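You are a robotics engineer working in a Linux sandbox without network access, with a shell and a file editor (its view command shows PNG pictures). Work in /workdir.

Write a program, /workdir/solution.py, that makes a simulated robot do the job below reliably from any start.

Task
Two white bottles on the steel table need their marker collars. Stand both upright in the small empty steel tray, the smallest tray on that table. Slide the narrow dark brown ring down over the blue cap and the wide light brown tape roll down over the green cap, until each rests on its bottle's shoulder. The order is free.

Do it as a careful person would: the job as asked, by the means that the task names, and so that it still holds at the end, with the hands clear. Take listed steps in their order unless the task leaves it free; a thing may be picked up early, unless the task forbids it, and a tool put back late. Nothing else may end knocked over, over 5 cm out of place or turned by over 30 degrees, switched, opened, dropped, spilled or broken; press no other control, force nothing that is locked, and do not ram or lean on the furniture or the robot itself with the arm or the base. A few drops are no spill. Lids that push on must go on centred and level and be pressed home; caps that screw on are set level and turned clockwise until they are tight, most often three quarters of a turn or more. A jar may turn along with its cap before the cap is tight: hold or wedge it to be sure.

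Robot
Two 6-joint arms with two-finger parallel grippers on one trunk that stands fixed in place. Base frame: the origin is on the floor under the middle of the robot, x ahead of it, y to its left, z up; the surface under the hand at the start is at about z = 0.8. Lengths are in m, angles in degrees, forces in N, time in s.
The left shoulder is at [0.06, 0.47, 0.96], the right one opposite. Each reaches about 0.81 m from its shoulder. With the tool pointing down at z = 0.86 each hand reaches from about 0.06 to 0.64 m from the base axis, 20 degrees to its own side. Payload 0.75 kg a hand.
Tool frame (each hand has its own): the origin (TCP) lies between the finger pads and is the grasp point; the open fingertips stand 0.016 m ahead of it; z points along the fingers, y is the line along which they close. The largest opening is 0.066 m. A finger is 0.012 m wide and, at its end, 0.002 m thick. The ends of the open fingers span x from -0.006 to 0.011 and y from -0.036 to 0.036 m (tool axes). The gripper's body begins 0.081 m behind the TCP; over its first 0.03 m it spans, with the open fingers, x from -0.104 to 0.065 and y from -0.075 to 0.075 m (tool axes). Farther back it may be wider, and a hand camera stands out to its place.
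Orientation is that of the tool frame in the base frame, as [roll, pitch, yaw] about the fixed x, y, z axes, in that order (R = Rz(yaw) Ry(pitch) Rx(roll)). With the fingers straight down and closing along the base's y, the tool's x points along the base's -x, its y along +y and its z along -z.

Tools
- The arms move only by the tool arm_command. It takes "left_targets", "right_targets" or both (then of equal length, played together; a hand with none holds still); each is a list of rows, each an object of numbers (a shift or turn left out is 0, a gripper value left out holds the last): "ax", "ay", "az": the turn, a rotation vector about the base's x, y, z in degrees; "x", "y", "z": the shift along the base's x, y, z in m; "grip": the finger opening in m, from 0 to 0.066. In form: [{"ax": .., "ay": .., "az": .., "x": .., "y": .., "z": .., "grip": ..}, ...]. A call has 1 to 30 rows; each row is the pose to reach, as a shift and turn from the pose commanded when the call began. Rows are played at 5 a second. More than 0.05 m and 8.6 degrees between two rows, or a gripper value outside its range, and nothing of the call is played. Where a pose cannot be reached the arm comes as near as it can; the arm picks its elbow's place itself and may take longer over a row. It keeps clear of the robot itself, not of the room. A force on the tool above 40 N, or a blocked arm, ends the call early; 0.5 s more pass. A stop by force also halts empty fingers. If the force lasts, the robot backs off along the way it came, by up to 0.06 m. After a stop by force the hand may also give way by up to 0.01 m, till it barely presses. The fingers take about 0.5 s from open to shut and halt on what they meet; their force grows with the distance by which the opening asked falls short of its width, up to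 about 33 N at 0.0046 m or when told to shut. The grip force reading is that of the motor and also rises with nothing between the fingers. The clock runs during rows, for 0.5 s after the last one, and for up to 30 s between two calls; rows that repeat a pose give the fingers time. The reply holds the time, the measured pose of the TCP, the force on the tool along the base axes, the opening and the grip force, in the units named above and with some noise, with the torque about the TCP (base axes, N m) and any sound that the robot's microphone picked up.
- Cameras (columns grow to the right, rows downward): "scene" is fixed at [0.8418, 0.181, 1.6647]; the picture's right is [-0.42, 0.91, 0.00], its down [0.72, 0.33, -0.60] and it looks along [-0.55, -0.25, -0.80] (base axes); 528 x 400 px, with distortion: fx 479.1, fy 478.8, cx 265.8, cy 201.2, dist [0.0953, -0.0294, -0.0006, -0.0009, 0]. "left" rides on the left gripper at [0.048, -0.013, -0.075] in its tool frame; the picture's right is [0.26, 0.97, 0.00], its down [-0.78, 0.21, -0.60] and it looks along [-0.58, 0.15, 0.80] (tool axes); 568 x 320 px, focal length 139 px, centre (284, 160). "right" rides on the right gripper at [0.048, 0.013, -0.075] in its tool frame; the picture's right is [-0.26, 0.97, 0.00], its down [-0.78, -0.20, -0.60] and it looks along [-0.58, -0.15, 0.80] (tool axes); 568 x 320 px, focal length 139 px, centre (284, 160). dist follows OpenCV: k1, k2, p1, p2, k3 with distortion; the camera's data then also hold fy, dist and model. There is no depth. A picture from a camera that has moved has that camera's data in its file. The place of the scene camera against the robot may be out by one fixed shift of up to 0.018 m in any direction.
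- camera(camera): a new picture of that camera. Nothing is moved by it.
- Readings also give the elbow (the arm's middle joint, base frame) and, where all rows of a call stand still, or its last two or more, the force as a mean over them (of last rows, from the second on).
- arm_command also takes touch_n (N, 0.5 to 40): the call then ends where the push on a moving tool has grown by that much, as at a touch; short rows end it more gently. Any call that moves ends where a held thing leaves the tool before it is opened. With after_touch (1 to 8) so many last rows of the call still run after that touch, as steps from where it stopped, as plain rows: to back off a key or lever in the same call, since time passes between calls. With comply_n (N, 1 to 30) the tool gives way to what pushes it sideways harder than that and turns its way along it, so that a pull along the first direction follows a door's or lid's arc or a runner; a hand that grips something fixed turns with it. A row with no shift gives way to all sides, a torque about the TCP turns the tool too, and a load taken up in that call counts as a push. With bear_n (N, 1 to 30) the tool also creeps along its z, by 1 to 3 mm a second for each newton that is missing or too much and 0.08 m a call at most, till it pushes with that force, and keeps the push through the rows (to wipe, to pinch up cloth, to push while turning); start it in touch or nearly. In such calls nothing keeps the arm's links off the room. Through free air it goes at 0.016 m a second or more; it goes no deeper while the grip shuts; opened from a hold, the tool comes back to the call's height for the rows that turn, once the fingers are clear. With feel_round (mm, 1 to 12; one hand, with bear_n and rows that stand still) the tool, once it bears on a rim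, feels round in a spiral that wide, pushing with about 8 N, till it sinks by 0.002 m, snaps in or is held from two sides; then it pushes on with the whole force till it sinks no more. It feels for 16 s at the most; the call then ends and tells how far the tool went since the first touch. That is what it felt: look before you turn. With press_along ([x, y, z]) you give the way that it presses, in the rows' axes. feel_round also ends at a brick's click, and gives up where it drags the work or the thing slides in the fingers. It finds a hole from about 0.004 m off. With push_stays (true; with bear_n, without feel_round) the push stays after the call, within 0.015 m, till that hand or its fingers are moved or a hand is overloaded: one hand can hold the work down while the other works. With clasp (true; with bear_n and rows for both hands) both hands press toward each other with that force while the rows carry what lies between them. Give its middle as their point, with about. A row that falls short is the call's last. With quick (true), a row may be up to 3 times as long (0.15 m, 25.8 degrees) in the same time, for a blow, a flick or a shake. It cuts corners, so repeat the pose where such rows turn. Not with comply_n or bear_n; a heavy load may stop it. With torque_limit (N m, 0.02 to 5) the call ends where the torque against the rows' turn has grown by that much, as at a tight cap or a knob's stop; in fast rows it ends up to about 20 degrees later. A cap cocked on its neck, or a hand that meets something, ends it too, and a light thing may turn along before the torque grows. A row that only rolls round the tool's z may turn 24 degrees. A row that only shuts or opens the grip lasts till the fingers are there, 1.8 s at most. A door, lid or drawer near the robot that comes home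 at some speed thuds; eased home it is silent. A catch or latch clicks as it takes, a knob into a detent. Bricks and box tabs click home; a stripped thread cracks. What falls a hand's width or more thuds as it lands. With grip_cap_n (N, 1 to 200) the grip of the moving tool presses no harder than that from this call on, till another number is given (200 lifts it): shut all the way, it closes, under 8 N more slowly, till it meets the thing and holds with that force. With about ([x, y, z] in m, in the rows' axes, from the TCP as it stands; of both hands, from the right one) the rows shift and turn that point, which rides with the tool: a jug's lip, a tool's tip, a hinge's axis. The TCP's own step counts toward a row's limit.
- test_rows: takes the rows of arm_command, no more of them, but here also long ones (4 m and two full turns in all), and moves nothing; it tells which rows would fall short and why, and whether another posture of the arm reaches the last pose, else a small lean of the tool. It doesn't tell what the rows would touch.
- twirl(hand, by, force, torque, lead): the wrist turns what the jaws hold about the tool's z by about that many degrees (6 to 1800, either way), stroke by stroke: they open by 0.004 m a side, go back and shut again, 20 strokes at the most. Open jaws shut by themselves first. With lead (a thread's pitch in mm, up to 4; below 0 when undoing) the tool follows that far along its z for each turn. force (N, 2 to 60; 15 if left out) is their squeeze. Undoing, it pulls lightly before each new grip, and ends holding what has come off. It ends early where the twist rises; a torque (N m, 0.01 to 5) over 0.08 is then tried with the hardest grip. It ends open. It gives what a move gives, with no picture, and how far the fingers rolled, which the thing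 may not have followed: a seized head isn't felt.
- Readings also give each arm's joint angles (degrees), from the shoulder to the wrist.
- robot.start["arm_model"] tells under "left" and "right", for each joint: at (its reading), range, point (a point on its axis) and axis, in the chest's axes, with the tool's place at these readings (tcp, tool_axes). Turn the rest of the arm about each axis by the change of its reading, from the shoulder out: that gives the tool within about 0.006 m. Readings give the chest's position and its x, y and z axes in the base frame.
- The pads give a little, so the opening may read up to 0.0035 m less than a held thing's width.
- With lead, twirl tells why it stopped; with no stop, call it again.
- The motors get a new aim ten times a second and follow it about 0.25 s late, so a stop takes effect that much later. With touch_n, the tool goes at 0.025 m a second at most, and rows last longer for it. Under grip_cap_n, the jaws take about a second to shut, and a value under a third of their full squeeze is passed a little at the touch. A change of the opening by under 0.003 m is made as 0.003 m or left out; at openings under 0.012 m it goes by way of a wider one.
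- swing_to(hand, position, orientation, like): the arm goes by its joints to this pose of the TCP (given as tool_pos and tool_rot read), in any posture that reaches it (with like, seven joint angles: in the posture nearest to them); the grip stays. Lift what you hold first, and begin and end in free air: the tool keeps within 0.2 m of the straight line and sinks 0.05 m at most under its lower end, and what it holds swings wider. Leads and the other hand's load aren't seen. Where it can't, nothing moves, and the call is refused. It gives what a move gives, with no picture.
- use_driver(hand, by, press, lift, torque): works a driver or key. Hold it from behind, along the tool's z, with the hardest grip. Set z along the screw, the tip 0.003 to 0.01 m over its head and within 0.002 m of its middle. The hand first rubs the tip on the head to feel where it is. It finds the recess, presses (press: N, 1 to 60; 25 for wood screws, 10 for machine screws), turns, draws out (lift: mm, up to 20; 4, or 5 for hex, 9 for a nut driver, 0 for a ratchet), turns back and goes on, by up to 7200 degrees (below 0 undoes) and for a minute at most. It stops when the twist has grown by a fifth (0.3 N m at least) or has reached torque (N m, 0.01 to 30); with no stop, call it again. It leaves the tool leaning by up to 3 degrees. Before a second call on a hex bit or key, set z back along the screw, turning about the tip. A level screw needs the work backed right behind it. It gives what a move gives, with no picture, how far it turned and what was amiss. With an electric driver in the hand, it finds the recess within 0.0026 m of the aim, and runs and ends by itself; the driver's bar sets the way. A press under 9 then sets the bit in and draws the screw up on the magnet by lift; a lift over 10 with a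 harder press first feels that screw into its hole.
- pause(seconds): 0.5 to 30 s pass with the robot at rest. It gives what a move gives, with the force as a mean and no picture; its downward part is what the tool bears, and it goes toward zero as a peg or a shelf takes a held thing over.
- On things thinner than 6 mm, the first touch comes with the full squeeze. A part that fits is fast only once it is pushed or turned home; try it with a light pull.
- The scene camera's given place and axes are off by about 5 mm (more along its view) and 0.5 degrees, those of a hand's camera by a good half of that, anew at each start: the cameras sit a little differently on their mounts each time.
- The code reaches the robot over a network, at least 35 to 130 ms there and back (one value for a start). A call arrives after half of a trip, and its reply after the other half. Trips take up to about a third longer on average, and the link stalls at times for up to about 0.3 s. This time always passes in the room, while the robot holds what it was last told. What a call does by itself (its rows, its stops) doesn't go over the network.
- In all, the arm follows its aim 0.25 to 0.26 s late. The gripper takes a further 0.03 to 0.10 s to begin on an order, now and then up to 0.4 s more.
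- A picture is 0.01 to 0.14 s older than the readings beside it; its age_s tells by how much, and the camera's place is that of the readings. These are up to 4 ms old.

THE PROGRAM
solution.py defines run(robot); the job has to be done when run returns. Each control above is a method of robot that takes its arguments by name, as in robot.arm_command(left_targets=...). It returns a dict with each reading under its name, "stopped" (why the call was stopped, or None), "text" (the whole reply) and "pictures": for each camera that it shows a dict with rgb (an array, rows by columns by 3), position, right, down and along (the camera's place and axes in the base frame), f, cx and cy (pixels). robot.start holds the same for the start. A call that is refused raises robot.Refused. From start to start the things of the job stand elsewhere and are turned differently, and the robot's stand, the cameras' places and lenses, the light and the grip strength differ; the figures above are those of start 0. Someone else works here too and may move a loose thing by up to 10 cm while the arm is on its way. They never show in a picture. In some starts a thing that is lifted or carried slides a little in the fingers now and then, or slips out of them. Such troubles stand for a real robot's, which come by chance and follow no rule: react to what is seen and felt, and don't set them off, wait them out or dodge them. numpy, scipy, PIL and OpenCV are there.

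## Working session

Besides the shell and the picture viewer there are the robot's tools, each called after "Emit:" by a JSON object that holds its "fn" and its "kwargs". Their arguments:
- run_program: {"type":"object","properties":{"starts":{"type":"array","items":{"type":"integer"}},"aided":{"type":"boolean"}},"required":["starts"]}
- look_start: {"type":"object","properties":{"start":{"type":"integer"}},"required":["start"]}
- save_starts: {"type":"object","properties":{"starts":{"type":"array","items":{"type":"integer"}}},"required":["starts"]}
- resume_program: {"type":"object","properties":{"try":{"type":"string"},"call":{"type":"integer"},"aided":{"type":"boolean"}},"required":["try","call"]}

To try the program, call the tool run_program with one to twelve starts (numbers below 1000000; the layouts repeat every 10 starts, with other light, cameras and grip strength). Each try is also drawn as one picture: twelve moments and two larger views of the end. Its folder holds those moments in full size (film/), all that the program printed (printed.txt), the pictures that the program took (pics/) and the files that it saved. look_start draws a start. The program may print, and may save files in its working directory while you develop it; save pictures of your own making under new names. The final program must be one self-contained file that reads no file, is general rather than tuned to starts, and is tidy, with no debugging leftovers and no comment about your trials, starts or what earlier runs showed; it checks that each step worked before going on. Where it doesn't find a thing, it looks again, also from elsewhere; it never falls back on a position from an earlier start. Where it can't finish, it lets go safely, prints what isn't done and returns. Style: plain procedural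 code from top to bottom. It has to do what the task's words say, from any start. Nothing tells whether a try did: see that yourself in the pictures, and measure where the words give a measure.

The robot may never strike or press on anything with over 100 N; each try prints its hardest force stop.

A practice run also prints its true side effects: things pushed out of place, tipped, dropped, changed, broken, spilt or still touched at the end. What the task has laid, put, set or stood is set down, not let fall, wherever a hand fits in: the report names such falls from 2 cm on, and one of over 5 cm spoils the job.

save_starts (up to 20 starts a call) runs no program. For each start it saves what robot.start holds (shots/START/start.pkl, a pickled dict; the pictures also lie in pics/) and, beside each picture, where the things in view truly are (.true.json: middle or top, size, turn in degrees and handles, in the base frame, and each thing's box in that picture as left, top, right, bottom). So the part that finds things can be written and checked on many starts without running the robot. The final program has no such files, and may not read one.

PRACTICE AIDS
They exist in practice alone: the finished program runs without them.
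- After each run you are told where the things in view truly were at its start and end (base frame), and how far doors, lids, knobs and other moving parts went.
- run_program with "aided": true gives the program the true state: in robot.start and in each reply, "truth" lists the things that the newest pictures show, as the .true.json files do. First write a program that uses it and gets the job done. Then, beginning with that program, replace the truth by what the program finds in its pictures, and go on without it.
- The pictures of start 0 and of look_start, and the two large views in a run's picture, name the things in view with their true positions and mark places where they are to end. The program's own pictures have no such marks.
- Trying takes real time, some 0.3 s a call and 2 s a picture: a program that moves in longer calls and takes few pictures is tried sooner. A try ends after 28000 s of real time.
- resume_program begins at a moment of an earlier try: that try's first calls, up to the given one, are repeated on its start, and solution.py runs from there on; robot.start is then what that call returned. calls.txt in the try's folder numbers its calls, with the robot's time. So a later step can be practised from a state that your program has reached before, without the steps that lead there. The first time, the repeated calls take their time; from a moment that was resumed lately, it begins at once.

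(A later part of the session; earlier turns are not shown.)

```bash
cd /workdir && cat src/d_look.py src/e_plan.py; cat sh.sh sab.sh wrap.py ed1.py
```

```text
# ---------------------------------------------------------------- keeping track of things

def place_of(state, name):
    return state["mean"][SLOTS[name]].copy()


def upright(state, name):
    return state["axes"][name][2] == 1.0


def set_place(state, name, top, doubt, axis=UP):
    slot = SLOTS[name]
    state["mean"][slot] = top
    state["cov"][slot, :] = state["cov"][:, slot] = 0.0
    state["cov"][slot, slot] = np.diag(np.square([doubt, doubt, 0.0015]))
    state["axes"][name] = axis


def learn(state, view, name, top, height):
    """Kalman update of a thing's place and of the camera's errors; a thing far off its place has been moved."""
    camera, mean, cov = SLOTS[view["camera"]], state["mean"], state["cov"]
    slopes = np.zeros((3, len(mean)))
    slopes[:, camera], slopes[:, SLOTS[name]] = -shift_at(view["twists"], top).T, np.eye(3)
    top = top - slopes[:, camera] @ (mean[camera] - view["errors"])
    sight = top - view["position"]
    distance = np.linalg.norm(sight)
    across = 0.004 if name == "tray" else 0.002 if view["camera"] == "scene" else 0.0005 + 0.008 * distance
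    along = 0.3 if view["camera"] == "scene" or name == "tray" else 0.01 + 0.1 * distance
    noise = across ** 2 * np.eye(3) + along ** 2 * np.outer(sight, sight)
    cov[SLOTS[name], SLOTS[name]] += np.diag(np.square([0.001, 0.001, 0.0]))
    miss = top - place_of(state, name)
    surprise = miss @ np.linalg.solve(slopes @ cov @ slopes.T + noise, miss)
    if name not in state["axes"] or surprise > 20:
        set_place(state, name, np.r_[top[:2], height], 0.1)
    gain = cov @ slopes.T @ np.linalg.inv(slopes @ cov @ slopes.T + noise)
    mean += gain @ (top - place_of(state, name))
    cov -= gain @ slopes @ cov


def look(state, camera):
    """A new picture, with the camera's place corrected and the robot's own parts marked as hiding."""
    view = make_view(state["robot"].camera(camera=camera)["pictures"][camera])
    slot = SLOTS[camera]
    if camera == "scene":
        twists = np.block([[np.eye(3), np.cross(view["position"], np.eye(3))], [np.zeros((3, 3)), np.eye(3)]])
    else:
        tcp, frame = read_pose(state, camera)
        width = opening(state, camera)
        if state[camera]["mount"] is None:
            seen = fit_edges(view, "black", lambda place, _: finger_edges(place, frame, width),
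                             tcp, UP, 0.005, 0.001, (14, 10, 7, 5, 3, 2))[0]
            state[camera]["mount"] = frame.T @ (tcp - seen)
        view["position"] += frame @ state[camera]["mount"]
        hide_fingers(view, tcp, frame, width)
        twists = posture(camera, tcp, frame)[1]
        state["cov"][slot, slot] += np.diag((0.08 * JOINT_ERRORS) ** 2)
    view.update(camera=camera, twists=twists, errors=state["mean"][slot].copy())
    view["position"], axes = twisted(view["errors"] @ twists, view["position"], view["axes"].T)
    view["axes"] = axes.T
    return view


def tray_coordinates(state, points):
    return (points - place_of(state, "tray")) @ turn([0, 0, state["tray_yaw"]])


def in_tray(state, point, margin=0.0):
    return "tray" in state["axes"] and np.all(np.abs(tray_coordinates(state, point)[:2]) < TRAY_FLOOR_HALF - margin)


def standing_height(state, name, point):
    return TABLE_Z + THINGS[name]["height"] + TRAY_FLOOR * in_tray(state, point)


def hide_thing(state, view, name):
    thing = THINGS[name]
    hide(view, cylinder(place_of(state, name), state["axes"][name], thing["radius"], thing["depth"]), 1)


def spot(state, view, name, within=None):
    """Look for an upright thing in a view, near its known place or anywhere, and take in its place."""
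    near = place_of(state, name) if within else None
    height = near[2] if within else TABLE_Z + THINGS[name]["height"]
    top, score = search(view, name, height, near, within)
    if score < 0.3:
        return False
    if view["camera"] == "scene":
        top, axis, share = fit_thing(view, name, top, UP, [0.02, 0.02, 1e-4], 1.5, (3, 2, 2))
    else:
        top, axis, share = fit_thing(view, name, top, UP, 0.03, 3)
    print("  spot", view["camera"], name, top, "%.2f %.2f %.0f" % (score, share, angle_between(axis, UP)))  # DEV
    off_height = abs(top[2] - height) - 0.08 * np.linalg.norm(top - view["position"])
    if share < 0.35 or score + share < 0.9 or off_height > 0.012 or angle_between(axis, UP) > 14:
        return False
    learn(state, view, name, top, height if on_a_bottle(name, top) else standing_height(state, name, top))
    hide_thing(state, view, name)
    return True


def follow(state, view, name, within):
    """Measure a tilted thing anew, near its known pose."""
    tops = place_of(state, name) + np.linspace(-0.4, 0.4, 5)[:, None] * within * UP
    tops, scores = settle(view, name, tops, np.tile(state["axes"][name], (len(tops), 1)), within / 2.5)
    top, axis, share = fit_thing(view, name, tops[scores.argmax()], state["axes"][name], 0.01, 1)
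    print("  follow", name, top, axis, "%.2f %.2f" % (scores.max(), share))  # DEV
    if share < 0.35:
        return False
    top, axis, _ = fit_thing(view, name, top, axis, 0.002, 2, (6, 4, 3, 2), True)
    set_place(state, name, top, 0.02, axis)
    return True


def spot_tray(state, view):
    """Look for the tray where it was and, in case it has been moved or isn't known yet, all over the table."""
    middle, yaw, score = search_tray(view, np.array([0.55, 0.0]), (0.27, 0.45), range(0, 180, 3))
    found = score > 0.5
    if "tray" in state["axes"]:
        unmoved = search_tray(view, place_of(state, "tray")[:2], (0.015, 0.015), state["tray_yaw"] + np.arange(-2, 3))
        if unmoved[2] > (score - 0.12 if found else 0.25):
            (middle, yaw, score), found = unmoved, True
    print("  tray", view["camera"], middle, yaw, "%.2f" % score)  # DEV
    if found:
        learn(state, view, "tray", at_height(middle, TABLE_Z + TRAY_RIM), TABLE_Z + TRAY_RIM)
        state["tray_yaw"] = yaw
    return found


def look_down_on(state, place):
    """A view of a place from above, by the nearer hand, which is then parked again."""
    hand = min(HANDS, key=lambda hand: np.linalg.norm(place - SHOULDERS[hand]))
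    reach = flat(place - SHOULDERS[hand])
    radius = np.clip(np.linalg.norm(reach) - 0.05, 0.24, 0.45)
    lean = np.clip(np.degrees(np.arctan2(np.linalg.norm(reach) - radius, 0.3)), 0, 35)
    frame = tool_frame(np.degrees(np.arctan2(reach[1], reach[0])), lean)
    move(state, hand, at_height(SHOULDERS[hand] + radius * unit(reach), TRAVEL_Z + 0.035), frame, 0.04)
    view = look(state, hand)
    park(state, hand)
    return view


def resting_poses(name):
    """The axes with which a thing can stand, lean or lie, and for each the height of its coloured part's middle."""
    thing = THINGS[name]
    if name in COLLARS:
        tilts, headings, lifts = np.arange(0, 91, 15), np.arange(0, 360, 15), np.arange(0, 0.17, 0.02)
    else:
        tilts, headings, lifts = np.arange(0, 121, 7.5), np.arange(0, 360, 5), 0.0
    tilts, headings, lifts = (grid.ravel() for grid in np.meshgrid(np.radians(tilts), np.radians(headings), lifts))
    axes = np.column_stack([np.sin(tilts) * np.cos(headings), np.sin(tilts) * np.sin(headings), np.cos(tilts)])
    heights = thing["body"] * np.sin(tilts) + (thing["height"] - thing["depth"] / 2) * np.cos(tilts)
    return axes, TABLE_Z + TRAY_FLOOR / 2 + np.maximum(heights, 0.02) + lifts


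def find_pose(views, name):
    """The resting pose of a thing that fits all views best, as placed by the first: its top, axis and match."""
    thing, (axes, heights) = THINGS[name], resting_poses(name)
    first, total = None, 0.1 * (axes[:, 2] == 1.0)
    for view in views:
        hits = [search(view, name, z + thing["depth"] / 2) for z in np.linspace(heights.min(), heights.max(), 4)]
        top, score = max(hits, key=lambda hit: hit[1])
        if score < 0.15:
            break
        sight = top - thing["depth"] / 2 * UP - view["position"]
        middles = view["position"] + np.outer((heights - view["position"][2]) / sight[2], sight)
        tops, scores = settle(view, name, middles + thing["depth"] / 2 * axes, axes, thing["radius"] / 4)
        first = tops if first is None else first
        total += np.maximum(scores - np.sum((tops - first) ** 2, axis=1) / 0.07 ** 2, 0.0)
    if first is None:
        return None, None, 0.0
    return first[total.argmax()], axes[total.argmax()], total.max()


def inspect(state, name, found):
    """Find a missing or fallen thing in whatever pose, by a hand's camera together with the scene camera."""
    others = found & set(COLLARS) if name in COLLARS else ()
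    scene = look(state, "scene")
    for other in others:
        hide_thing(state, scene, other)
    rough, score = search(scene, name, TABLE_Z + 0.03 + THINGS[name]["height"] / 2)
    for place in [rough] * int(score > 0.25) + [place_of(state, name)] * (name in state["axes"]) + LOOKOUTS:
        views = [look_down_on(state, place), look(state, "scene")]
        for view in views:
            for other in others:
                hide_thing(state, view, other)
        top, axis, score = find_pose(views, name)
        if score < 0.8:
            continue
        print("  POSE", name, top, axis, "%.2f" % score)  # DEV
        top, axis, share = fit_thing(views[0], name, top, axis, 0.006, 3 if name in COLLARS else 1, (4, 3, 2))
        print("  INSPECT", name, top - axis * THINGS[name]["height"] / 2, axis, "%.2f" % share)  # DEV
        if score + share > 1.8 and (in_tray(state, top) or not on_a_bottle(name, top)):
            set_place(state, name, top, 0.05, axis)
            if angle_between(axis, UP) < 10:
                if abs(top[2] - standing_height(state, name, top)) < 0.025:
                    top = at_height(top, standing_height(state, name, top))
                set_place(state, name, top, 0.05)
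                for view in views:
                    spot(state, view, name, 0.04)
            return True
    return False


def seated(state, ring):
    """Whether a ring, as last seen, lies level round its bottle's neck and down on the shoulder."""
    miss = place_of(state, ring) - place_of(state, COLLARS[ring]) - SEATS[ring] * UP
    return np.linalg.norm(flat(miss)) < 0.018 and abs(miss[2]) < 0.012 and angle_between(state["axes"][ring], UP) < 14


def survey(state):
    """With the hands parked, find all things and strike out what no longer holds; the names of those found."""
    view, found, done = look(state, "scene"), set(), state["done"]
    for name in sorted(("blue", "green", "wide", "narrow"), key=lambda name: name not in done & set(COLLARS)):
        known = name in state["axes"]
        if name in found | state["doubted"] or known and not upright(state, name):
            continue
        if spot(state, view, name, 0.03 if known else None):
            found.add(name)
            if name in done and name in COLLARS and seated(state, name):
                found.add(COLLARS[name])
    if spot_tray(state, view) or any(spot_tray(state, look_down_on(state, place)) for place in LOOKOUTS[::2]):
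        found.add("tray")
    for name in ("blue", "green", "wide", "narrow"):
        if name not in found and state["failures"][name] < MAX_FAILURES:
            if inspect(state, name, found):
                found.add(name)
            else:
                state["failures"][name] += 3
    state["doubted"] -= found
    for ring, bottle in COLLARS.items():
        if not (bottle in found and upright(state, bottle) and in_tray(state, place_of(state, bottle), 0.03)):
            done.discard(bottle)
        if bottle in done and ring in found and seated(state, ring):
            state["axes"][ring] = UP
            done.add(ring)
        else:
            done.discard(ring)
    return found


# ---------------------------------------------------------------- planning

def grasp_offset(grasp, frame, axis):
    """From the TCP to the top of a thing held by its cap or, on one side, by its wall."""
    thing = THINGS[grasp["name"]]
    return 0.005 * frame[:, 2] + grasp["side"] * (thing["radius"] + thing["bore"]) / 2 * frame[:, 1] + 0.01 * axis


def on_a_bottle(name, top):
    return name in COLLARS and top[2] > TABLE_Z + 3 * RING_HEIGHT


def approach_opening(name, top):
    return min(wall(name) + (0.014 if on_a_bottle(name, top) else 0.034), OPEN)


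def carry_height(name):
    """The height of a carried thing's top: a bottle just clears the tray's rim, a ring the bottles."""
    below = TRAY_FLOOR + THINGS["blue"]["height"] if name in COLLARS else TRAY_RIM
    return TABLE_Z + below + 0.02 + THINGS[name]["height"]


def beside_cap(name, side, frame):
    """From above a cap to where a held ring leaves it in plain view."""
    return side * (THINGS[name]["radius"] + 0.036) * unit(flat(frame[:, 1]))


def way_in(frame, axis):
    """The side from which the fingers come to a thing."""
    return way_out(frame) if axis[2] == 1.0 else -frame[:, 2]


def jaws_across(frame, axis):
    """These tool axes, rolled the shorter way till the jaws close square to an axis."""
    across = np.cross(frame[:, 2], axis)
    across = unit(across * np.sign(across @ frame[:, 1]) + 0.05 * frame[:, 1])
    return np.column_stack([np.cross(across, frame[:, 2]), across, frame[:, 2]])


def raising(grasp, last_frame, top, axis):
    """Tool poses that raise a thing about its lowest edge: a ring turns with the hand, a bottle swivels in it."""
    thing, frame, poses = THINGS[grasp["name"]], last_frame, []
    edge = top - thing["height"] * axis + thing["body"] * unit(np.cross(axis, np.cross(axis, UP)))
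    for part in np.linspace(1, 0, int(np.ceil(angle_between(axis, UP) / 16)) + 1):
        lift = turn_onto(axis, UP, part)
        frame = turn_onto(UP, lift @ axis) @ last_frame if thing["bore"] else jaws_across(frame, lift @ axis)
        poses.insert(0, (edge + lift @ (top - edge) - grasp_offset(grasp, frame, lift @ axis), frame))
    return poses


def clearance(state, points, apart_from):
    """How far each point lies from the tray's rim, the robot's base and the known things."""
    outside = np.abs(tray_coordinates(state, points)[:, :2]) - TRAY_HALF + 0.01
    gaps = [np.maximum(np.abs(outside.max(axis=1)) - 0.01, points[:, 2] - TABLE_Z - TRAY_RIM),
            np.maximum(points[:, 0] - BASE_FRONT, points[:, 2] - BASE_TOP)]
    for name in set(state["axes"]) - {"tray", apart_from}:
        thing, offsets = THINGS[name], points - place_of(state, name)
        along = offsets @ state["axes"][name]
        radial = np.sqrt(np.abs(np.sum(offsets ** 2, axis=1) - along ** 2))
        gaps += [np.maximum.reduce([radial - radius, along + drop, -along - thing["height"]])
                 for radius, drop in ((thing["radius"], 0.0), (thing["body"], 0.035))]
    return np.min(gaps, axis=0)


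def strain(state, hand, tcp, frame, name):
    """How awkward a pose is: stretched, cramped, with a straight or rolled wrist, or close to other things."""
    angles, twists = posture(hand, tcp, frame)
    reach = tcp - HAND_LENGTH * frame[:, 2] - SHOULDERS[hand]
    finger = np.vstack(FINGER_PARTS) + [0, approach_opening(name, tcp) / 2, 0]
    points = tcp + np.vstack([GRIPPER_BODY, finger, finger * [1, -1, 1]]) @ frame.T
    gaps = np.minimum(clearance(state, points, name), points[:, 2] - TABLE_Z)
    weight, stretch = THINGS[name]["weight"], np.linalg.norm(reach)
    excess = [(stretch - 0.53) / 0.012,
              (stretch - 0.577 + 0.0055 * weight) / 0.003,
              (0.19 - np.linalg.norm(flat(reach))) / 0.02,
              (26 + 1.8 * weight * ramp(stretch, 0.5, 0.55) - angles[3]) / 3,
              (angles[3] - 112) / 3,
              (angle_between(twists[2, :3], twists[3, :3]) - 50) / 25,
              (angle_between(twists[3, :3], frame[:, 1]) - 100) / 15,
              (abs(frame[2, 1]) - 0.15) / 0.15,
              (0.03 - gaps[:len(GRIPPER_BODY)].min()) / 0.006,
              (0.015 - gaps[len(GRIPPER_BODY):].min()) / 0.004 * (not on_a_bottle(name, tcp))]
    return np.sum(np.maximum(excess, 0) ** 2)


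def best_pose_above(state, grasp, top, axis=UP):
    """The least cost at which a grasp takes or leaves a thing here, and the tool's pose with the thing lifted."""
    name, reach = grasp["name"], top - SHOULDERS[grasp["hand"]]
    tilted, outward = axis[2] < 1.0, np.degrees(np.arctan2(reach[1], reach[0]))
    swings = np.arange(-90, 91, 15)
    if tilted:
        swings = np.arange(-180, 180, 15) + (np.degrees(np.arctan2(axis[1], axis[0])) - outward) % 15
    best = (np.inf, None)
    for swing in sorted(swings, key=abs):
        frame = tool_frame(outward + swing, grasp["lean"])
        cost = turning = (swing / (150 if tilted else 50)) ** 2
        if cost >= min(best[0], MAX_STRAIN):
            break
        poses = raising(grasp, frame, top, axis)
        hand_over_body = np.array([frame[:, 2], -poses[0][1] @ unit(CAMERA_PLACE)]) @ axis - [0.25, 0.55]
        cost = turning = turning + np.sum(np.maximum(hand_over_body / 0.04, 0) ** 2)
        above = at_height(poses[-1][0], carry_height(name) - grasp_offset(grasp, frame, UP)[2])
        hover = poses[0][0] + 0.08 * way_in(poses[0][1], axis)
        stations = [(above, frame), (hover, poses[0][1])] + poses
        if tilted:
            stations.append((at_height(hover, TRAVEL_Z), poses[0][1]))
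        if on_a_bottle(name, top):
            stations.append((above + beside_cap(name, grasp["side"], frame), frame))
        for station in stations:
            if cost < min(best[0], MAX_STRAIN):
                cost = max(cost, turning + strain(state, grasp["hand"], *station, name))
        if cost < min(best[0], MAX_STRAIN):
            best = (cost, (above, frame))
    return best


def passage(state, hand, first, last, name):
    """The highest strain on the straight way between two poses of the tool."""
    way = Rotation.from_matrix(last[1] @ first[1].T).as_rotvec(degrees=True)
    return max(strain(state, hand, first[0] + part * (last[0] - first[0]), turn(part * way) @ first[1], name)
               for part in np.linspace(0.2, 0.8, 5))


def plan_grasp(state, name, top, axis, goal):
    """The hand, lean and side of a ring with which a thing in this pose is best brought to a goal."""
    poses = [(top, axis)]
    if name in COLLARS and axis[2] < 0.3:
        poses.append((top - RING_HEIGHT * axis, -axis))
    best = dict(cost=np.inf)
    for hand, camera_side in zip(HANDS, (-1, 1)):
        sides, steepest, scale = ((camera_side, -camera_side), 45, 15) if name in COLLARS else ((0,), 65, 30)
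        for side, lean, pose in product(sides, range(10, steepest + 1, 5), poses):
            grasp = dict(name=name, hand=hand, side=side, lean=lean, pose=pose)
            cost, ends = ((lean - 15) / scale) ** 2 + (side == -camera_side), []
            for end in ((goal, UP), pose):
                if cost < best["cost"]:
                    extra, above = best_pose_above(state, grasp, *end)
                    cost, ends = cost + extra, ends + [above]
            if cost < best["cost"]:
                cost += passage(state, hand, *ends, name)
            if cost < best["cost"]:
                best = dict(grasp, cost=cost, frame=ends[1][1])
    return best


def goal_of(state, name):
    """Where a thing's top is to end: a ring's on its bottle, a bottle's in the tray, with room for its collar."""
    if name in COLLARS:
        return place_of(state, COLLARS[name]) + SEATS[name] * UP
    along, across = turn([0, 0, state["tray_yaw"]]).T[:2]
    middle = at_height(place_of(state, "tray"), TABLE_Z + TRAY_FLOOR + THINGS[name]["height"])
    along, across = along * np.sign(along[1]), -across * np.sign(across[0])
    places = np.array([middle + a * along + b * across for a in (0.07, -0.07, 0.08, -0.08) for b in (0.036, -0.036)])
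    costs = np.linalg.norm(places - places[0 if name == "blue" else 2], axis=1)
    for other in set(state["axes"]) - {"tray", name}:
        if in_tray(state, place_of(state, other)):
            costs += 20 * np.maximum(0.125 - np.linalg.norm(flat(places - place_of(state, other)), axis=1), 0)
    return places[costs.argmin()]


def free_places(state, name, near):
    """Places on the table where a thing can stand well clear of all else, the nearest first."""
    places = np.array([(x, y, TABLE_Z + 0.02) for x in state["table_from"] + np.arange(0.03, 0.2, 0.03)
                       for y in np.arange(-0.39, 0.4, 0.03)])
    places = places[clearance(state, places, name) > THINGS[name]["body"] + 0.035]
    places = [at_height(place, TABLE_Z + THINGS[name]["height"]) for place in places if not in_tray(state, place)]
    return sorted(places, key=lambda place: np.linalg.norm(flat(place - near)))


def choose_grasp(state, name):
    """A grasp to bring a thing to its goal or else to a stopover, from where another grasp does."""
    top, axis, goal = place_of(state, name), state["axes"][name], goal_of(state, name)
    best = dict(plan_grasp(state, name, top, axis, goal), stopover=None)
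    between = np.array([state["table_from"], 0.0, 0.0])
    for place in free_places(state, name, between)[:6:2] + free_places(state, name, top)[:1]:
        if best["cost"] > 12 and not (upright(state, name) and np.linalg.norm(place - top) < 0.05):
            grasp = dict(plan_grasp(state, name, top, axis, place), stopover=place)
            grasp["cost"] += 10 + plan_grasp(state, name, place, UP, goal)["cost"]
            best = min(best, grasp, key=lambda option: option["cost"])
    if not np.isfinite(best["cost"]):
        raise RuntimeError("no hand can take it")
    return best


def way_round(state, hand, frame, source, goal):
    """A place to pass, if any is needed, so that a carried bottle keeps clear of the other things."""
    name = state[hand]["holds"]
    foot = cylinder(-THINGS[name]["height"] * UP, UP, THINGS[name]["body"] + 0.03, 0.0)
    best = (np.inf, [])
    for shift in sorted(np.linspace(-0.2, 0.2, 11), key=abs):
        for part in (0.5, 0.25, 0.75, 0.0, 1.0):
            via = source + part * (goal - source) + shift * unit(np.cross(goal - source, UP))
            cost = 20 * abs(shift) + strain(state, hand, via - frame @ state[hand]["offset"], frame, name) / 3
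            for end in (source, goal):
                swept = (np.linspace(via, end, 20)[:, None] + foot).reshape(-1, 3)
                overlap = np.maximum(-clearance(state, swept, name), 0).reshape(20, -1).max(axis=1)
                cost += np.mean((overlap / 0.001) ** 2) * np.linalg.norm(via - end)
            if cost < best[0]:
                best = (cost, [via] if abs(shift) > 0.01 else [])
    return best[1]
#!/bin/bash
grep -v '^The \|^While' /workdir/runs/$1/out.txt | sed -E 's/stopped in row ([0-9]+) .*force on the tool.*/FSTOP\1/; s/stopped in row ([0-9]+) .*left the tool.*/LEFT\1/; s/ yaw [-0-9.]+//; s/ +/ /g; s/\[ /[/g; s/ \]/]/g; s/,//g; s/([0-9])\.([0-9]{3})[0-9]/\1.\2/g; s/\b0\././g' | awk '/^#[0-9]+ cam/{printf " |%s",$1; next} /^ /{printf "%s", $0; next} {printf "\n%s",$0}'; echo
#!/bin/bash
for r in "$@"; do echo "== $r"; python3 - runs/$r/out.txt <<'P'
import sys,re
last={}; prev=None
for l in open(sys.argv[1]):
    l=re.sub(r'\s+',' ',l).strip().replace('[ ','[').replace(' ]',']').replace(',',''); l=re.sub(r'\b0\.','.',l); w=l.split()
    if not w: continue
    if w[0]=='TRUE': last[w[1]]=' '.join(w[2:7])
    elif w[0]=='POSE': sc=w[-1]
    elif w[0]=='INSPECT':
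        k=(w[1],last.get(w[1]))
        if k!=prev: print(' ',l,sc,'| true',last.get(w[1]))
        prev=k
    elif w[0]=='PLAN' and prev or w[0]=='CRASH' or w[0]=='TROUBLE' and 'no hand' not in l: print(l[:60]); prev=None
print('  end',{k:v for k,v in last.items() if not v.endswith((' 0',' 1',' 2',' 3'))})
P
done


import pickle as _pk, sys as _sys, traceback as _tb
_NAMES={'saline bottle':'blue','peptone bottle':'green','nearly spent tape roll':'narrow','spare tape roll':'wide','steel freezing tray':'tray'}
np.set_printoptions(precision=3, suppress=True, linewidth=200)
_run=run
class _Proxy:
    def __init__(s,r): s.r=r; s.log=[('start',{},r.start)]; s.start=r.start; s.Refused=r.Refused; s.last={}; s.tr(r.start)
    def tr(s,r):
        for t in r.get('truth') or []:
            n=_NAMES.get(t['name'])
            if n:
                v=np.r_[t['centre'],t.get('tilt',0)/1000]
                if n not in s.last or np.abs(v-s.last[n]).max()>0.0015: print('      TRUE',n,t['centre'],'tilt',t.get('tilt'),'yaw',t['yaw']); s.last[n]=v
    def sab(s,k,kw):
        if not _SAB or k!='arm_command' or s.start['time']>1: return
        if 'plan' not in s.__dict__:
            g=np.random.default_rng(int(s.start['pictures']['scene']['rgb'].sum())+_SEED); s.plan={str(g.choice(c)):g.uniform(lo,hi) for c,lo,hi in _SAB}
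        h='left' if 'left_targets' in kw else 'right'; n=_ST[0][h]['holds'] if _ST else None; rows=kw[h+'_targets']
        if n in s.plan and np.hypot(rows[-1].get('x',0),rows[-1].get('y',0))>0.06:
            if s.plan[n]>1: s.plan[n]-=1; return
            i=int(s.plan.pop(n)*len(rows)); rows=[dict(x) for x in (rows+[rows[-1]]*3)[:i+3]]; rows[i]['grip']=min(wall(n)+.02,.066)
            s.r.arm_command(**{h+'_targets':rows}); print('SABOTAGE',n)
            return dict(s.r.arm_command(**{h+'_targets':[{'grip':0.0}]}),stopped='dropped')
    def __getattr__(s,k):
        def f(**kw):
            r=s.sab(k,kw) or getattr(s.r,k)(**kw); s.log.append((k,kw,r))
            if k=='arm_command':
                h='left' if 'left_targets' in kw else 'right'
                print('#%d %s t=%.0f n=%d'%(len(s.log)-1,h[0],r['time'],len(kw[h+'_targets'])),r[h+'_tool_pos'],'F%.0f'%np.linalg.norm(r[h+'_wrist_force']),'w',r[h+'_grip_width'],(r['stopped'] or '')[:150],*[l for l in r['text'].split('\n') if 'sound' in l or 'heard' in l])
            elif k=='camera': print('#%d cam %s'%(len(s.log)-1,kw['camera']))
            else: print('#%d %s'%(len(s.log)-1,k))
            s.tr(r); return r
        return f
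def run(robot):
    o=_sys.stdout; _sys.stdout=open('out.txt','w'); p=_Proxy(robot)
    try: _run(p)
    except Exception: print('CRASH',_tb.format_exc())
    finally:
        _sys.stdout.close(); _sys.stdout=o; _pk.dump(p.log,open('log.pkl','wb')); _pk.dump(_POSES,open('poses.pkl','wb')); _pk.dump(_STATES,open('states.pkl','wb'))
    print(''.join(l[:110].rstrip()+'\n' for l in open('out.txt') if 'TROUBLE' in l or 'CRASH' in l or 'stopped' in l or 'Not done' in l)[:600])
_survey=survey
def survey(state):
    if state['robot'].start['time']>1 and not state['axes']: state['doubted']|=set(_DOUBT)
    _ST[:]=[state]; f=_survey(state); _STATES.append((len(state['robot'].log),_cp.deepcopy({k:v for k,v in state.items() if k not in('robot','reading')}))); return f
_DOUBT=['green']
import copy as _cp
_ST=[]; _POSES=[]; _STATES=[]; _fp=find_pose
def find_pose(views,name):
    p=_ST[0]['robot']; _POSES.append(dict(name=name,i=len(p.log),true=p.last.get(name),views=[dict(camera=v['camera'],position=v['position'],axes=v['axes'],clear=np.packbits(v['clear']>0),pic=[r['pictures'][v['camera']] for k,kw,r in p.log if kw.get('camera')==v['camera']][-1]) for v in views]))
    return _fp(views,name)
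_SEED=0
_SAB=[]
import re
def sub(f,a,b):
    s=open('src/'+f).read(); assert s.count(a)==1,(f,a,s.count(a)); open('src/'+f,'w').write(s.replace(a,b))
def fn(f,name,new):
    s=open('src/'+f).read(); m=re.search(r'^def %s\(.*?(?=^def |\Z)'%name,s,re.S|re.M); assert m,name
    tail='\n\n' if m.end()<len(s) else ''
    open('src/'+f,'w').write(s[:m.start()]+(new.strip('\n')+'\n'+tail if new else '')+s[m.end():])
```

Emit:
{"fn": "run_program", "kwargs": {"starts": [21,27,44,45,46,47,48,49,50,51,52,53], "aided": true}}

```text
start 21: the program ran to its end; ended at 143 s after 118 calls; force stops 0; side effects: none; picture: runs/017_start21/film.png
truly, at the start (base frame, m): saline bottle middle [0.414, 0.379, 0.895], turned -87.0 degrees; steel tray top [0.536, 0.136, 0.804], turned 100.0 degrees; nearly spent tape roll middle [0.253, 0.389, 0.824], turned 84.0 degrees; peptone bottle middle [0.39, -0.173, 0.885], turned -79.0 degrees; spare tape roll middle [0.269, 0.083, 0.824], turned 100.0 degrees; steel freezing tray middle [0.536, 0.136, 0.821], turned 100.0 degrees
truly, at the end (base frame, m): saline bottle middle [0.49, 0.199, 0.899], turned -105.0 degrees; nearly spent tape roll middle [0.491, 0.201, 0.967], turned 118.0 degrees; peptone bottle middle [0.519, 0.052, 0.889], turned -35.0 degrees; spare tape roll middle [0.516, 0.056, 0.954], turned -162.0 degrees
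truly, parts that move: third carton left flap turns from 90 (shut) to 0 (open) degrees: -0 at the start, -0 to -0 on the way, -0 at the end

start 27: the program ran to its end; ended at 117 s after 96 calls; force stops 0; side effects: none; picture: runs/017_start27/film.png
truly, at the start (base frame, m): saline bottle middle [0.457, 0.167, 0.895], turned 147.0 degrees; steel tray top [0.5, -0.126, 0.804], turned -90.0 degrees; nearly spent tape roll middle [0.271, -0.058, 0.824], turned 63.0 degrees; peptone bottle middle [0.458, -0.486, 0.885], turned -10.0 degrees; spare tape roll middle [0.268, -0.225, 0.824], turned 113.0 degrees; steel freezing tray middle [0.5, -0.126, 0.821], turned -90.0 degrees; steel cup middle [0.607, 0.216, 0.851], turned 5.0 degrees
truly, at the end (base frame, m): saline bottle middle [0.464, -0.052, 0.899], turned 159.0 degrees; steel tray top [0.5, -0.126, 0.804], turned -90.0 degrees; nearly spent tape roll middle [0.464, -0.053, 0.967], turned 76.0 degrees; peptone bottle middle [0.466, -0.192, 0.889], turned 28.0 degrees; spare tape roll middle [0.466, -0.192, 0.954], turned 101.0 degrees
truly, parts that move: third carton front flap turns from 90 (shut) to 0 (open) degrees: 0 at the start, 0 to 0 on the way, 0 at the end; third carton left flap turns from 90 (shut) to 0 (open) degrees: -0 at the start, -0 to -0 on the way, -0 at the end; third carton lid turns from 90 (shut) to 0 (open) degrees: -0 at the start, -0 to -0 on the way, -0 at the end

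start 44: the program ran to its end; ended at 183 s after 133 calls; force stops 0; side effects: none; picture: runs/017_start44/film.png
truly, at the start (base frame, m): saline bottle middle [0.371, 0.382, 0.895], turned -111.0 degrees; steel tray top [0.527, 0.072, 0.804], turned 98.0 degrees; nearly spent tape roll middle [0.255, 0.164, 0.824], turned -10.0 degrees; peptone bottle middle [0.476, -0.256, 0.885], turned -148.0 degrees; spare tape roll middle [0.271, -0.064, 0.824], turned -80.0 degrees; steel freezing tray middle [0.527, 0.072, 0.821], turned 98.0 degrees
truly, at the end (base frame, m): saline bottle middle [0.476, 0.13, 0.899], turned -135.0 degrees; steel tray top [0.527, 0.072, 0.804], turned 98.0 degrees; nearly spent tape roll middle [0.475, 0.132, 0.967], turned 40.0 degrees; peptone bottle middle [0.508, 0.013, 0.889], turned -112.0 degrees; spare tape roll middle [0.508, 0.013, 0.954], turned -178.0 degrees
truly, parts that move: third carton left flap turns from 90 (shut) to 0 (open) degrees: -0 at the start, -0 to -0 on the way, -0 at the end
TROUBLE wide it could not be lined up with the cap

start 45: the program ran to its end; ended at 134 s after 116 calls; force stops 0; side effects: none; picture: runs/017_start45/film.png
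truly, at the start (base frame, m): saline bottle middle [0.294, 0.22, 0.895], turned 80.0 degrees; steel tray top [0.5, -0.071, 0.804], turned -90.0 degrees; nearly spent tape roll middle [0.284, 0.043, 0.824], turned 105.0 degrees; peptone bottle middle [0.416, -0.315, 0.885], turned 111.0 degrees; spare tape roll middle [0.269, -0.213, 0.824], turned 102.0 degrees; steel freezing tray middle [0.5, -0.071, 0.821], turned -90.0 degrees
truly, at the end (base frame, m): saline bottle middle [0.468, 0.001, 0.899], turned 109.0 degrees; steel tray top [0.5, -0.071, 0.804], turned -90.0 degrees; nearly spent tape roll middle [0.47, 0.006, 0.967], turned 150.0 degrees; peptone bottle middle [0.461, -0.14, 0.889], turned 121.0 degrees; spare tape roll middle [0.462, -0.14, 0.954], turned 77.0 degrees
truly, parts that move: third carton left flap turns from 90 (shut) to 0 (open) degrees: -0 at the start, -0 to -0 on the way, -0 at the end; third carton front flap turns from 90 (shut) to 0 (open) degrees: 0 at the start, 0 to 0 on the way, 0 at the end
#16 r t=16 n=4 [0.4155, -0.3171, 1.0347] F3 w 0.0 stopped in row 4 (right hand): the held thing left the tool;
TROUBLE green it slipped out of the fingers

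start 46: the program ran to its end; ended at 128 s after 96 calls; force stops 0; side effects: none; picture: runs/017_start46/film.png
truly, at the start (base frame, m): saline bottle middle [0.307, 0.205, 0.895], turned 38.0 degrees; steel tray top [0.532, -0.065, 0.804], turned 80.0 degrees; nearly spent tape roll middle [0.262, 0.041, 0.824], turned 47.0 degrees; peptone bottle middle [0.474, -0.326, 0.885], turned 166.0 degrees; spare tape roll middle [0.275, -0.29, 0.824], turned 142.0 degrees; steel freezing tray middle [0.532, -0.065, 0.821], turned 80.0 degrees
truly, at the end (base frame, m): saline bottle middle [0.508, 0.01, 0.899], turned -4.0 degrees; steel tray top [0.532, -0.065, 0.804], turned 80.0 degrees; nearly spent tape roll middle [0.509, 0.012, 0.967], turned 102.0 degrees; peptone bottle middle [0.486, -0.122, 0.889], turned -176.0 degrees; spare tape roll middle [0.487, -0.123, 0.954], turned 115.0 degrees; third carton front flap middle [0.521, -0.59, 0.802], turned to 0.0 degrees (shut 90.0, open 0.0)
truly, parts that move: third carton front flap turns from 90 (shut) to 0 (open) degrees: 0 at the start, 0 to 0 on the way, 0 at the end; third carton left flap turns from 90 (shut) to 0 (open) degrees: -0 at the start, -0 to -0 on the way, -0 at the end; third carton lid turns from 90 (shut) to 0 (open) degrees: -0 at the start, -0 to -0 on the way, -0 at the end

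start 47: the program ran to its end; ended at 121 s after 96 calls; force stops 0; side effects: none; picture: runs/017_start47/film.png
truly, at the start (base frame, m): saline bottle middle [0.457, 0.167, 0.895], turned 147.0 degrees; steel tray top [0.5, -0.126, 0.804], turned -90.0 degrees; nearly spent tape roll middle [0.271, -0.058, 0.824], turned 63.0 degrees; peptone bottle middle [0.458, -0.486, 0.885], turned -10.0 degrees; spare tape roll middle [0.268, -0.225, 0.824], turned 113.0 degrees; steel freezing tray middle [0.5, -0.126, 0.821], turned -90.0 degrees; steel cup middle [0.607, 0.216, 0.851], turned 5.0 degrees
truly, at the end (base frame, m): saline bottle middle [0.486, -0.084, 0.899], turned 133.0 degrees; steel tray top [0.5, -0.126, 0.804], turned -90.0 degrees; nearly spent tape roll middle [0.484, -0.088, 0.967], turned 72.0 degrees; peptone bottle middle [0.463, -0.193, 0.889], turned 27.0 degrees; spare tape roll middle [0.464, -0.193, 0.954], turned 101.0 degrees
truly, parts that move: third carton front flap turns from 90 (shut) to 0 (open) degrees: 0 at the start, 0 to 0 on the way, 0 at the end; third carton left flap turns from 90 (shut) to 0 (open) degrees: -0 at the start, -0 to -0 on the way, -0 at the end; third carton lid turns from 90 (shut) to 0 (open) degrees: -0 at the start, -0 to -0 on the way, -0 at the end

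start 48: the program ran to its end; ended at 108 s after 98 calls; force stops 0; side effects: none; picture: runs/017_start48/film.png
truly, at the start (base frame, m): saline bottle middle [0.381, 0.052, 0.895], turned 102.0 degrees; steel tray top [0.506, -0.175, 0.804], turned -93.0 degrees; nearly spent tape roll middle [0.263, -0.079, 0.824], turned 102.0 degrees; peptone bottle middle [0.373, -0.474, 0.885], turned 147.0 degrees; spare tape roll middle [0.3, -0.27, 0.824], turned -90.0 degrees
truly, at the end (base frame, m): saline bottle middle [0.476, -0.105, 0.899], turned 85.0 degrees; steel tray top [0.506, -0.175, 0.804], turned -93.0 degrees; nearly spent tape roll middle [0.478, -0.104, 0.967], turned 76.0 degrees; peptone bottle middle [0.465, -0.243, 0.889], turned 176.0 degrees; spare tape roll middle [0.466, -0.242, 0.954], turned -79.0 degrees
truly, parts that move: third carton front flap turns from 90 (shut) to 0 (open) degrees: 0 at the start, 0 to 0 on the way, 0 at the end; third carton left flap turns from 90 (shut) to 0 (open) degrees: -0 at the start, -0 to -0 on the way, -0 at the end

start 49: the program ran to its end; ended at 145 s after 115 calls; force stops 0; side effects: none; picture: runs/017_start49/film.png
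truly, at the start (base frame, m): saline bottle middle [0.358, 0.407, 0.895], turned 65.0 degrees; steel tray top [0.506, 0.059, 0.804], turned 87.0 degrees; nearly spent tape roll middle [0.251, 0.236, 0.824], turned 22.0 degrees; peptone bottle middle [0.535, -0.238, 0.885], turned -64.0 degrees; spare tape roll middle [0.278, -0.027, 0.824], turned 58.0 degrees; steel freezing tray middle [0.506, 0.059, 0.821], turned 87.0 degrees
truly, at the end (base frame, m): saline bottle middle [0.476, 0.129, 0.899], turned 39.0 degrees; nearly spent tape roll middle [0.477, 0.13, 0.967], turned 63.0 degrees; peptone bottle middle [0.466, 0.0, 0.889], turned -41.0 degrees; spare tape roll middle [0.464, -0.005, 0.954], turned -48.0 degrees
truly, parts that move: third carton left flap turns from 90 (shut) to 0 (open) degrees: -0 at the start, -0 to -0 on the way, -0 at the end
#57 r t=68 n=12 [0.2862, -0.0736, 0.9417] F3 w 0.0 stopped in row 6 (right hand): the held thing left the tool
TROUBLE wide it slipped out of the fingers

start 50: the program ran to its end; ended at 117 s after 96 calls; force stops 0; side effects: none; picture: runs/017_start50/film.png
truly, at the start (base frame, m): saline bottle middle [0.438, 0.214, 0.895], turned -86.0 degrees; steel tray top [0.5, -0.003, 0.804], turned -90.0 degrees; nearly spent tape roll middle [0.312, 0.203, 0.824], turned -70.0 degrees; peptone bottle middle [0.565, -0.229, 0.885], turned -85.0 degrees; spare tape roll middle [0.281, -0.219, 0.824], turned 37.0 degrees; steel freezing tray middle [0.5, -0.003, 0.821], turned -90.0 degrees
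truly, at the end (base frame, m): saline bottle middle [0.469, 0.07, 0.899], turned -96.0 degrees; steel tray top [0.5, -0.003, 0.804], turned -90.0 degrees; nearly spent tape roll middle [0.465, 0.074, 0.967], turned -34.0 degrees; peptone bottle middle [0.47, -0.072, 0.889], turned -65.0 degrees; spare tape roll middle [0.468, -0.076, 0.954], turned 0.0 degrees
truly, parts that move: third carton left flap turns from 90 (shut) to 0 (open) degrees: -0 at the start, -0 to -0 on the way, -0 at the end

start 51: the program ran to its end; ended at 168 s after 138 calls; force stops 0; side effects: none; picture: runs/017_start51/film.png
truly, at the start (base frame, m): saline bottle middle [0.414, 0.379, 0.895], turned -87.0 degrees; steel tray top [0.536, 0.136, 0.804], turned 100.0 degrees; nearly spent tape roll middle [0.253, 0.389, 0.824], turned 84.0 degrees; peptone bottle middle [0.39, -0.173, 0.885], turned -79.0 degrees; spare tape roll middle [0.269, 0.083, 0.824], turned 100.0 degrees; steel freezing tray middle [0.536, 0.136, 0.821], turned 100.0 degrees; steel cup middle [0.607, 0.484, 0.851], turned 5.0 degrees
truly, at the end (base frame, m): saline bottle middle [0.487, 0.2, 0.899], turned -111.0 degrees; steel tray top [0.536, 0.136, 0.804], turned 100.0 degrees; nearly spent tape roll middle [0.487, 0.201, 0.967], turned 121.0 degrees; peptone bottle middle [0.524, 0.061, 0.889], turned -24.0 degrees; spare tape roll middle [0.516, 0.066, 0.954], turned -165.0 degrees
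truly, parts that move: third carton left flap turns from 90 (shut) to 0 (open) degrees: -0 at the start, -0 to -0 on the way, -0 at the end
#14 r t=15 n=5 [0.39, -0.1739, 1.0401] F13 w 0.0 stopped in row 5 (right hand): the held thing left the tool;
TROUBLE green it slipped out of the fingers

start 52: the program ran to its end; ended at 153 s after 120 calls; force stops 0; side effects: none; picture: runs/017_start52/film.png
truly, at the start (base frame, m): saline bottle middle [0.526, 0.084, 0.895], turned -88.0 degrees; steel tray top [0.611, -0.17, 0.804], turned -91.0 degrees; nearly spent tape roll middle [0.302, -0.12, 0.824], turned -158.0 degrees; peptone bottle middle [0.492, -0.535, 0.885], turned 68.0 degrees; spare tape roll middle [0.317, -0.446, 0.824], turned -74.0 degrees
truly, at the end (base frame, m): saline bottle middle [0.583, -0.097, 0.899], turned -128.0 degrees; steel tray top [0.611, -0.17, 0.804], turned -91.0 degrees; nearly spent tape roll middle [0.581, -0.103, 0.967], turned 140.0 degrees; peptone bottle middle [0.589, -0.231, 0.889], turned 98.0 degrees; spare tape roll middle [0.583, -0.234, 0.954], turned -79.0 degrees
truly, parts that move: third carton front flap turns from 90 (shut) to 0 (open) degrees: 0 at the start, 0 to 0 on the way, 0 at the end; third carton lid turns from 90 (shut) to 0 (open) degrees: -0 at the start, -0 to -0 on the way, -0 at the end; third carton left flap turns from 90 (shut) to 0 (open) degrees: -0 at the start, -0 to -0 on the way, -0 at the end
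#40 l t=48 n=5 [0.3529, 0.053, 1.0081] F5 w 0.0 stopped in row 5 (left hand): the held thing left the tool; th
TROUBLE blue it slipped out of the fingers

start 53: the program ran to its end; ended at 122 s after 96 calls; force stops 0; side effects: none; picture: runs/017_start53/film.png
truly, at the start (base frame, m): saline bottle middle [0.314, 0.367, 0.895], turned 6.0 degrees; steel tray top [0.528, 0.05, 0.804], turned 79.0 degrees; nearly spent tape roll middle [0.275, 0.165, 0.824], turned -49.0 degrees; peptone bottle middle [0.465, -0.266, 0.885], turned -12.0 degrees; spare tape roll middle [0.262, -0.059, 0.824], turned 9.0 degrees; steel freezing tray middle [0.528, 0.05, 0.821], turned 79.0 degrees
truly, at the end (base frame, m): saline bottle middle [0.516, 0.133, 0.899], turned 38.0 degrees; steel tray top [0.528, 0.05, 0.804], turned 79.0 degrees; nearly spent tape roll middle [0.516, 0.133, 0.967], turned -2.0 degrees; peptone bottle middle [0.478, -0.012, 0.889], turned 25.0 degrees; spare tape roll middle [0.479, -0.013, 0.954], turned -31.0 degrees; steel cup middle [0.607, 0.462, 0.851], turned 5.0 degrees
truly, parts that move: third carton left flap turns from 90 (shut) to 0 (open) degrees: -0 at the start, -0 to -0 on the way, -0 at the end; third carton front flap turns from 90 (shut) to 0 (open) degrees: 0 at the start, 0 to 0 on the way, 0 at the end
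```

```bash
cd /workdir && ./sh.sh 017_start44 | awk '/PLAN wide/{p=1} /PLAN narrow/{p=0} p' | cut -c1-260
```

```text
PLAN wide right 1 45 15.8 None
#49 r t=66 n=18 [.314 -.121 1.070] F14 w .066 
#50 r t=68 n=6 [.311 -.120 .920] F7 w .062  |#51 spot right wide [.271 -.067 .844] .85 .81 1
#52 r t=70 n=4 [.313 -.091 .872] F13 w .062  |#53 spot right wide [.267 -.063 .848] .84 .78 1
#54 r t=72 n=4 [.311 -.063 .837] F12 w .062  |#55 spot right wide [.267 -.062 .849] .46 .60 0
#56 r t=74 n=1 [.309 -.060 .838] F12 w .03  TRUE wide [.271 -.069 .824] tilt 0
#57 r t=76 n=12 [.316 -.059 1.052] F11 w .027  TRUE wide [.273 -.064 1.031] tilt 10 |#58 held wide slid [9. 2. -2.] 10 [.266 -.069 1.055] tilt 11 .57
#59 r t=80 n=10 [.469 .054 1.062] F32 w .027  TRUE wide [.44 .08 1.034] tilt 9 |#60 held wide slid [-. . 1.] 0 [.432 .08 1.058] tilt 10 .53 spot right green [.503 .011 .975] .98 .88 3
#61 r t=81 n=2 [.470 .053 1.066] F36 w .027  TRUE wide [.441 .079 1.039] tilt 9 |#62 held wide slid [2. 1. -1.] 2 [.431 .078 1.062] tilt 11 .48 spot right green [.504 .011 .975] .98 .93 3
#63 r t=83 n=2 [.472 .054 1.065] F33 w .027  TRUE wide [.443 .08 1.038] tilt 9 |#64 held wide slid [. 1. -.] 0 [.432 .078 1.061] tilt 12 .53 spot right green [.503 .011 .975] .98 .95 3
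#65 r t=84 n=2 [.471 .053 1.067] F20 w .027  TRUE wide [.442 .08 1.041] tilt 9 |#66 held wide slid [-. -1. .] 0 [.432 .078 1.064] tilt 12 .50 spot right green [.504 .011 .974] .98 .91 2
TROUBLE wide it could not be lined up with the cap
#67 r t=86 n=2 [.471 .053 1.059] F10 w .027  TRUE wide [.442 .08 1.033] tilt 9
#68 r t=88 n=8 [.343 -.033 1.062] F20 w .027  TRUE wide [.297 -.028 1.044] tilt 2 |#69 held wide slid [. -1. 1.] 1 [.292 -.031 1.068] tilt 2 .51 |#70 tray scene [.526 .069] 97.0 .84
#71 r t=94 n=21 [.335 -.035 .854] F5 w .027  TRUE wide [.292 -.031 .837] tilt 2
#72 r t=95 n=3 [.338 -.032 .842] F9 w .027  TRUE wide [.296 -.027 .825] tilt 1 |#73 held wide slid [-2. . 1.] 2 [.291 -.027 .849] tilt 0 .60
#74 r t=96 n=1 [.337 -.032 .839] F5 w .037 
#75 r t=98 n=6 [.335 -.062 .899] F16 w .037  |#76 spot right wide [.292 -.027 .849] .87 .74 2
#77 r t=100 n=3 [.332 -.088 .950] F15 w .037 
#78 r t=102 n=5 [.336 -.089 1.075] F9 w .037 
#79 r t=105 n=14 [.253 -.471 1.130] F13 w .066  |#80 spot scene blue [.473 .13 .994] .98 .99 1 spot scene green [.504 .012 .974] .98 .99 0 spot scene narrow [.248 .169 .848] .87 .68 0 tray scene [.525 .069] 97.0 .84 |#81
#82 r t=109 n=11 [.270 -.070 1.109] F21 w .066  |#83
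#84 r t=112 n=11 [.253 -.469 1.133] F9 w .066  |#85 POSE wide [.295 -.028 .85] [. . 1.] 3.38 INSPECT wide [.294 -.027 .825] [-.031 -.02 .999] .97 spot right wide [.294 -.027 .849] .95 .97 2 spot scene wide [.291 -.025 .848] .91 .96 1
ROUND ['blue' 'green' 'narrow' 'tray' 'wide'] ['wide' 'narrow']
PLAN wide right -1 45 16.9 None
#86 r t=121 n=22 [.286 -.109 1.064] F17 w .066 
#87 r t=123 n=5 [.282 -.106 .917] F6 w .062  |#88 spot right wide [.294 -.025 .849] .83 .89 2
#89 r t=125 n=4 [.266 -.078 .871] F8 w .062  |#90 spot right wide [.292 -.026 .849] .90 .79 2
#91 r t=126 n=4 [.251 -.055 .836] F14 w .062  |#92 spot right wide [.292 -.026 .849] .77 .76 1
#93 r t=128 n=1 [.251 -.052 .838] F5 w .029  TRUE wide [.299 -.032 .824] tilt 0
#94 r t=131 n=12 [.254 -.050 1.048] F12 w .029  TRUE wide [.298 -.033 1.033] tilt 1 |#95 held wide slid [8. 2. -6.] 0 [.296 -.033 1.058] tilt 0 .55
#96 r t=135 n=15 [.545 -.013 1.059] F33 w .029  TRUE wide [.58 -.054 1.037] tilt 2 |#97 held wide slid [-. -1. 1.] 0 [.576 -.054 1.062] tilt 3 .53 spot right green [.504 .012 .972] .91 .95 1
#98 r t=138 n=7 [.473 .054 1.063] F26 w .029  TRUE wide [.509 .013 1.039] tilt 0
#99 r t=139 n=3 [.470 .056 1.036] F33 w .029  TRUE wide [.507 .015 1.011] tilt 1
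#100 r t=141 n=5 [.471 .051 1.000] F2 w .029  TRUE wide [.508 .01 .976] tilt 0 |#101 held wide slid [2. 1. .] 0 [.503 .009 1.] tilt 0 .62
#102 r t=143 n=4 [.472 .054 .980] F7 w .029  TRUE wide [.51 .012 .956] tilt 1 |#103 held wide slid [-1. -1. -1.] 0 [.505 .011 .981] tilt 1 .53
#104 r t=145 n=1 [.470 .055 .979] F10 w .036  TRUE wide [.509 .013 .954] tilt 1
#105 r t=147 n=7 [.443 .019 1.039] F22 w .036  |#106 spot right wide [.505 .013 .978] .95 .76 1
#107 r t=148 n=3 [.425 -.004 1.08] F21 w .036 
#108 r t=151 n=13 [.254 -.472 1.132] F9 w .065  |#109 spot scene wide [.505 .014 .978] .98 .97 2 spot scene blue [.473 .13 .994] .98 .99 1 spot scene narrow [.249 .169 .848] .87 .67 0 tray scene [.526 .069] 97.0 .71
ROUND ['blue' 'green' 'narrow' 'tray' 'wide'] ['narrow']
```

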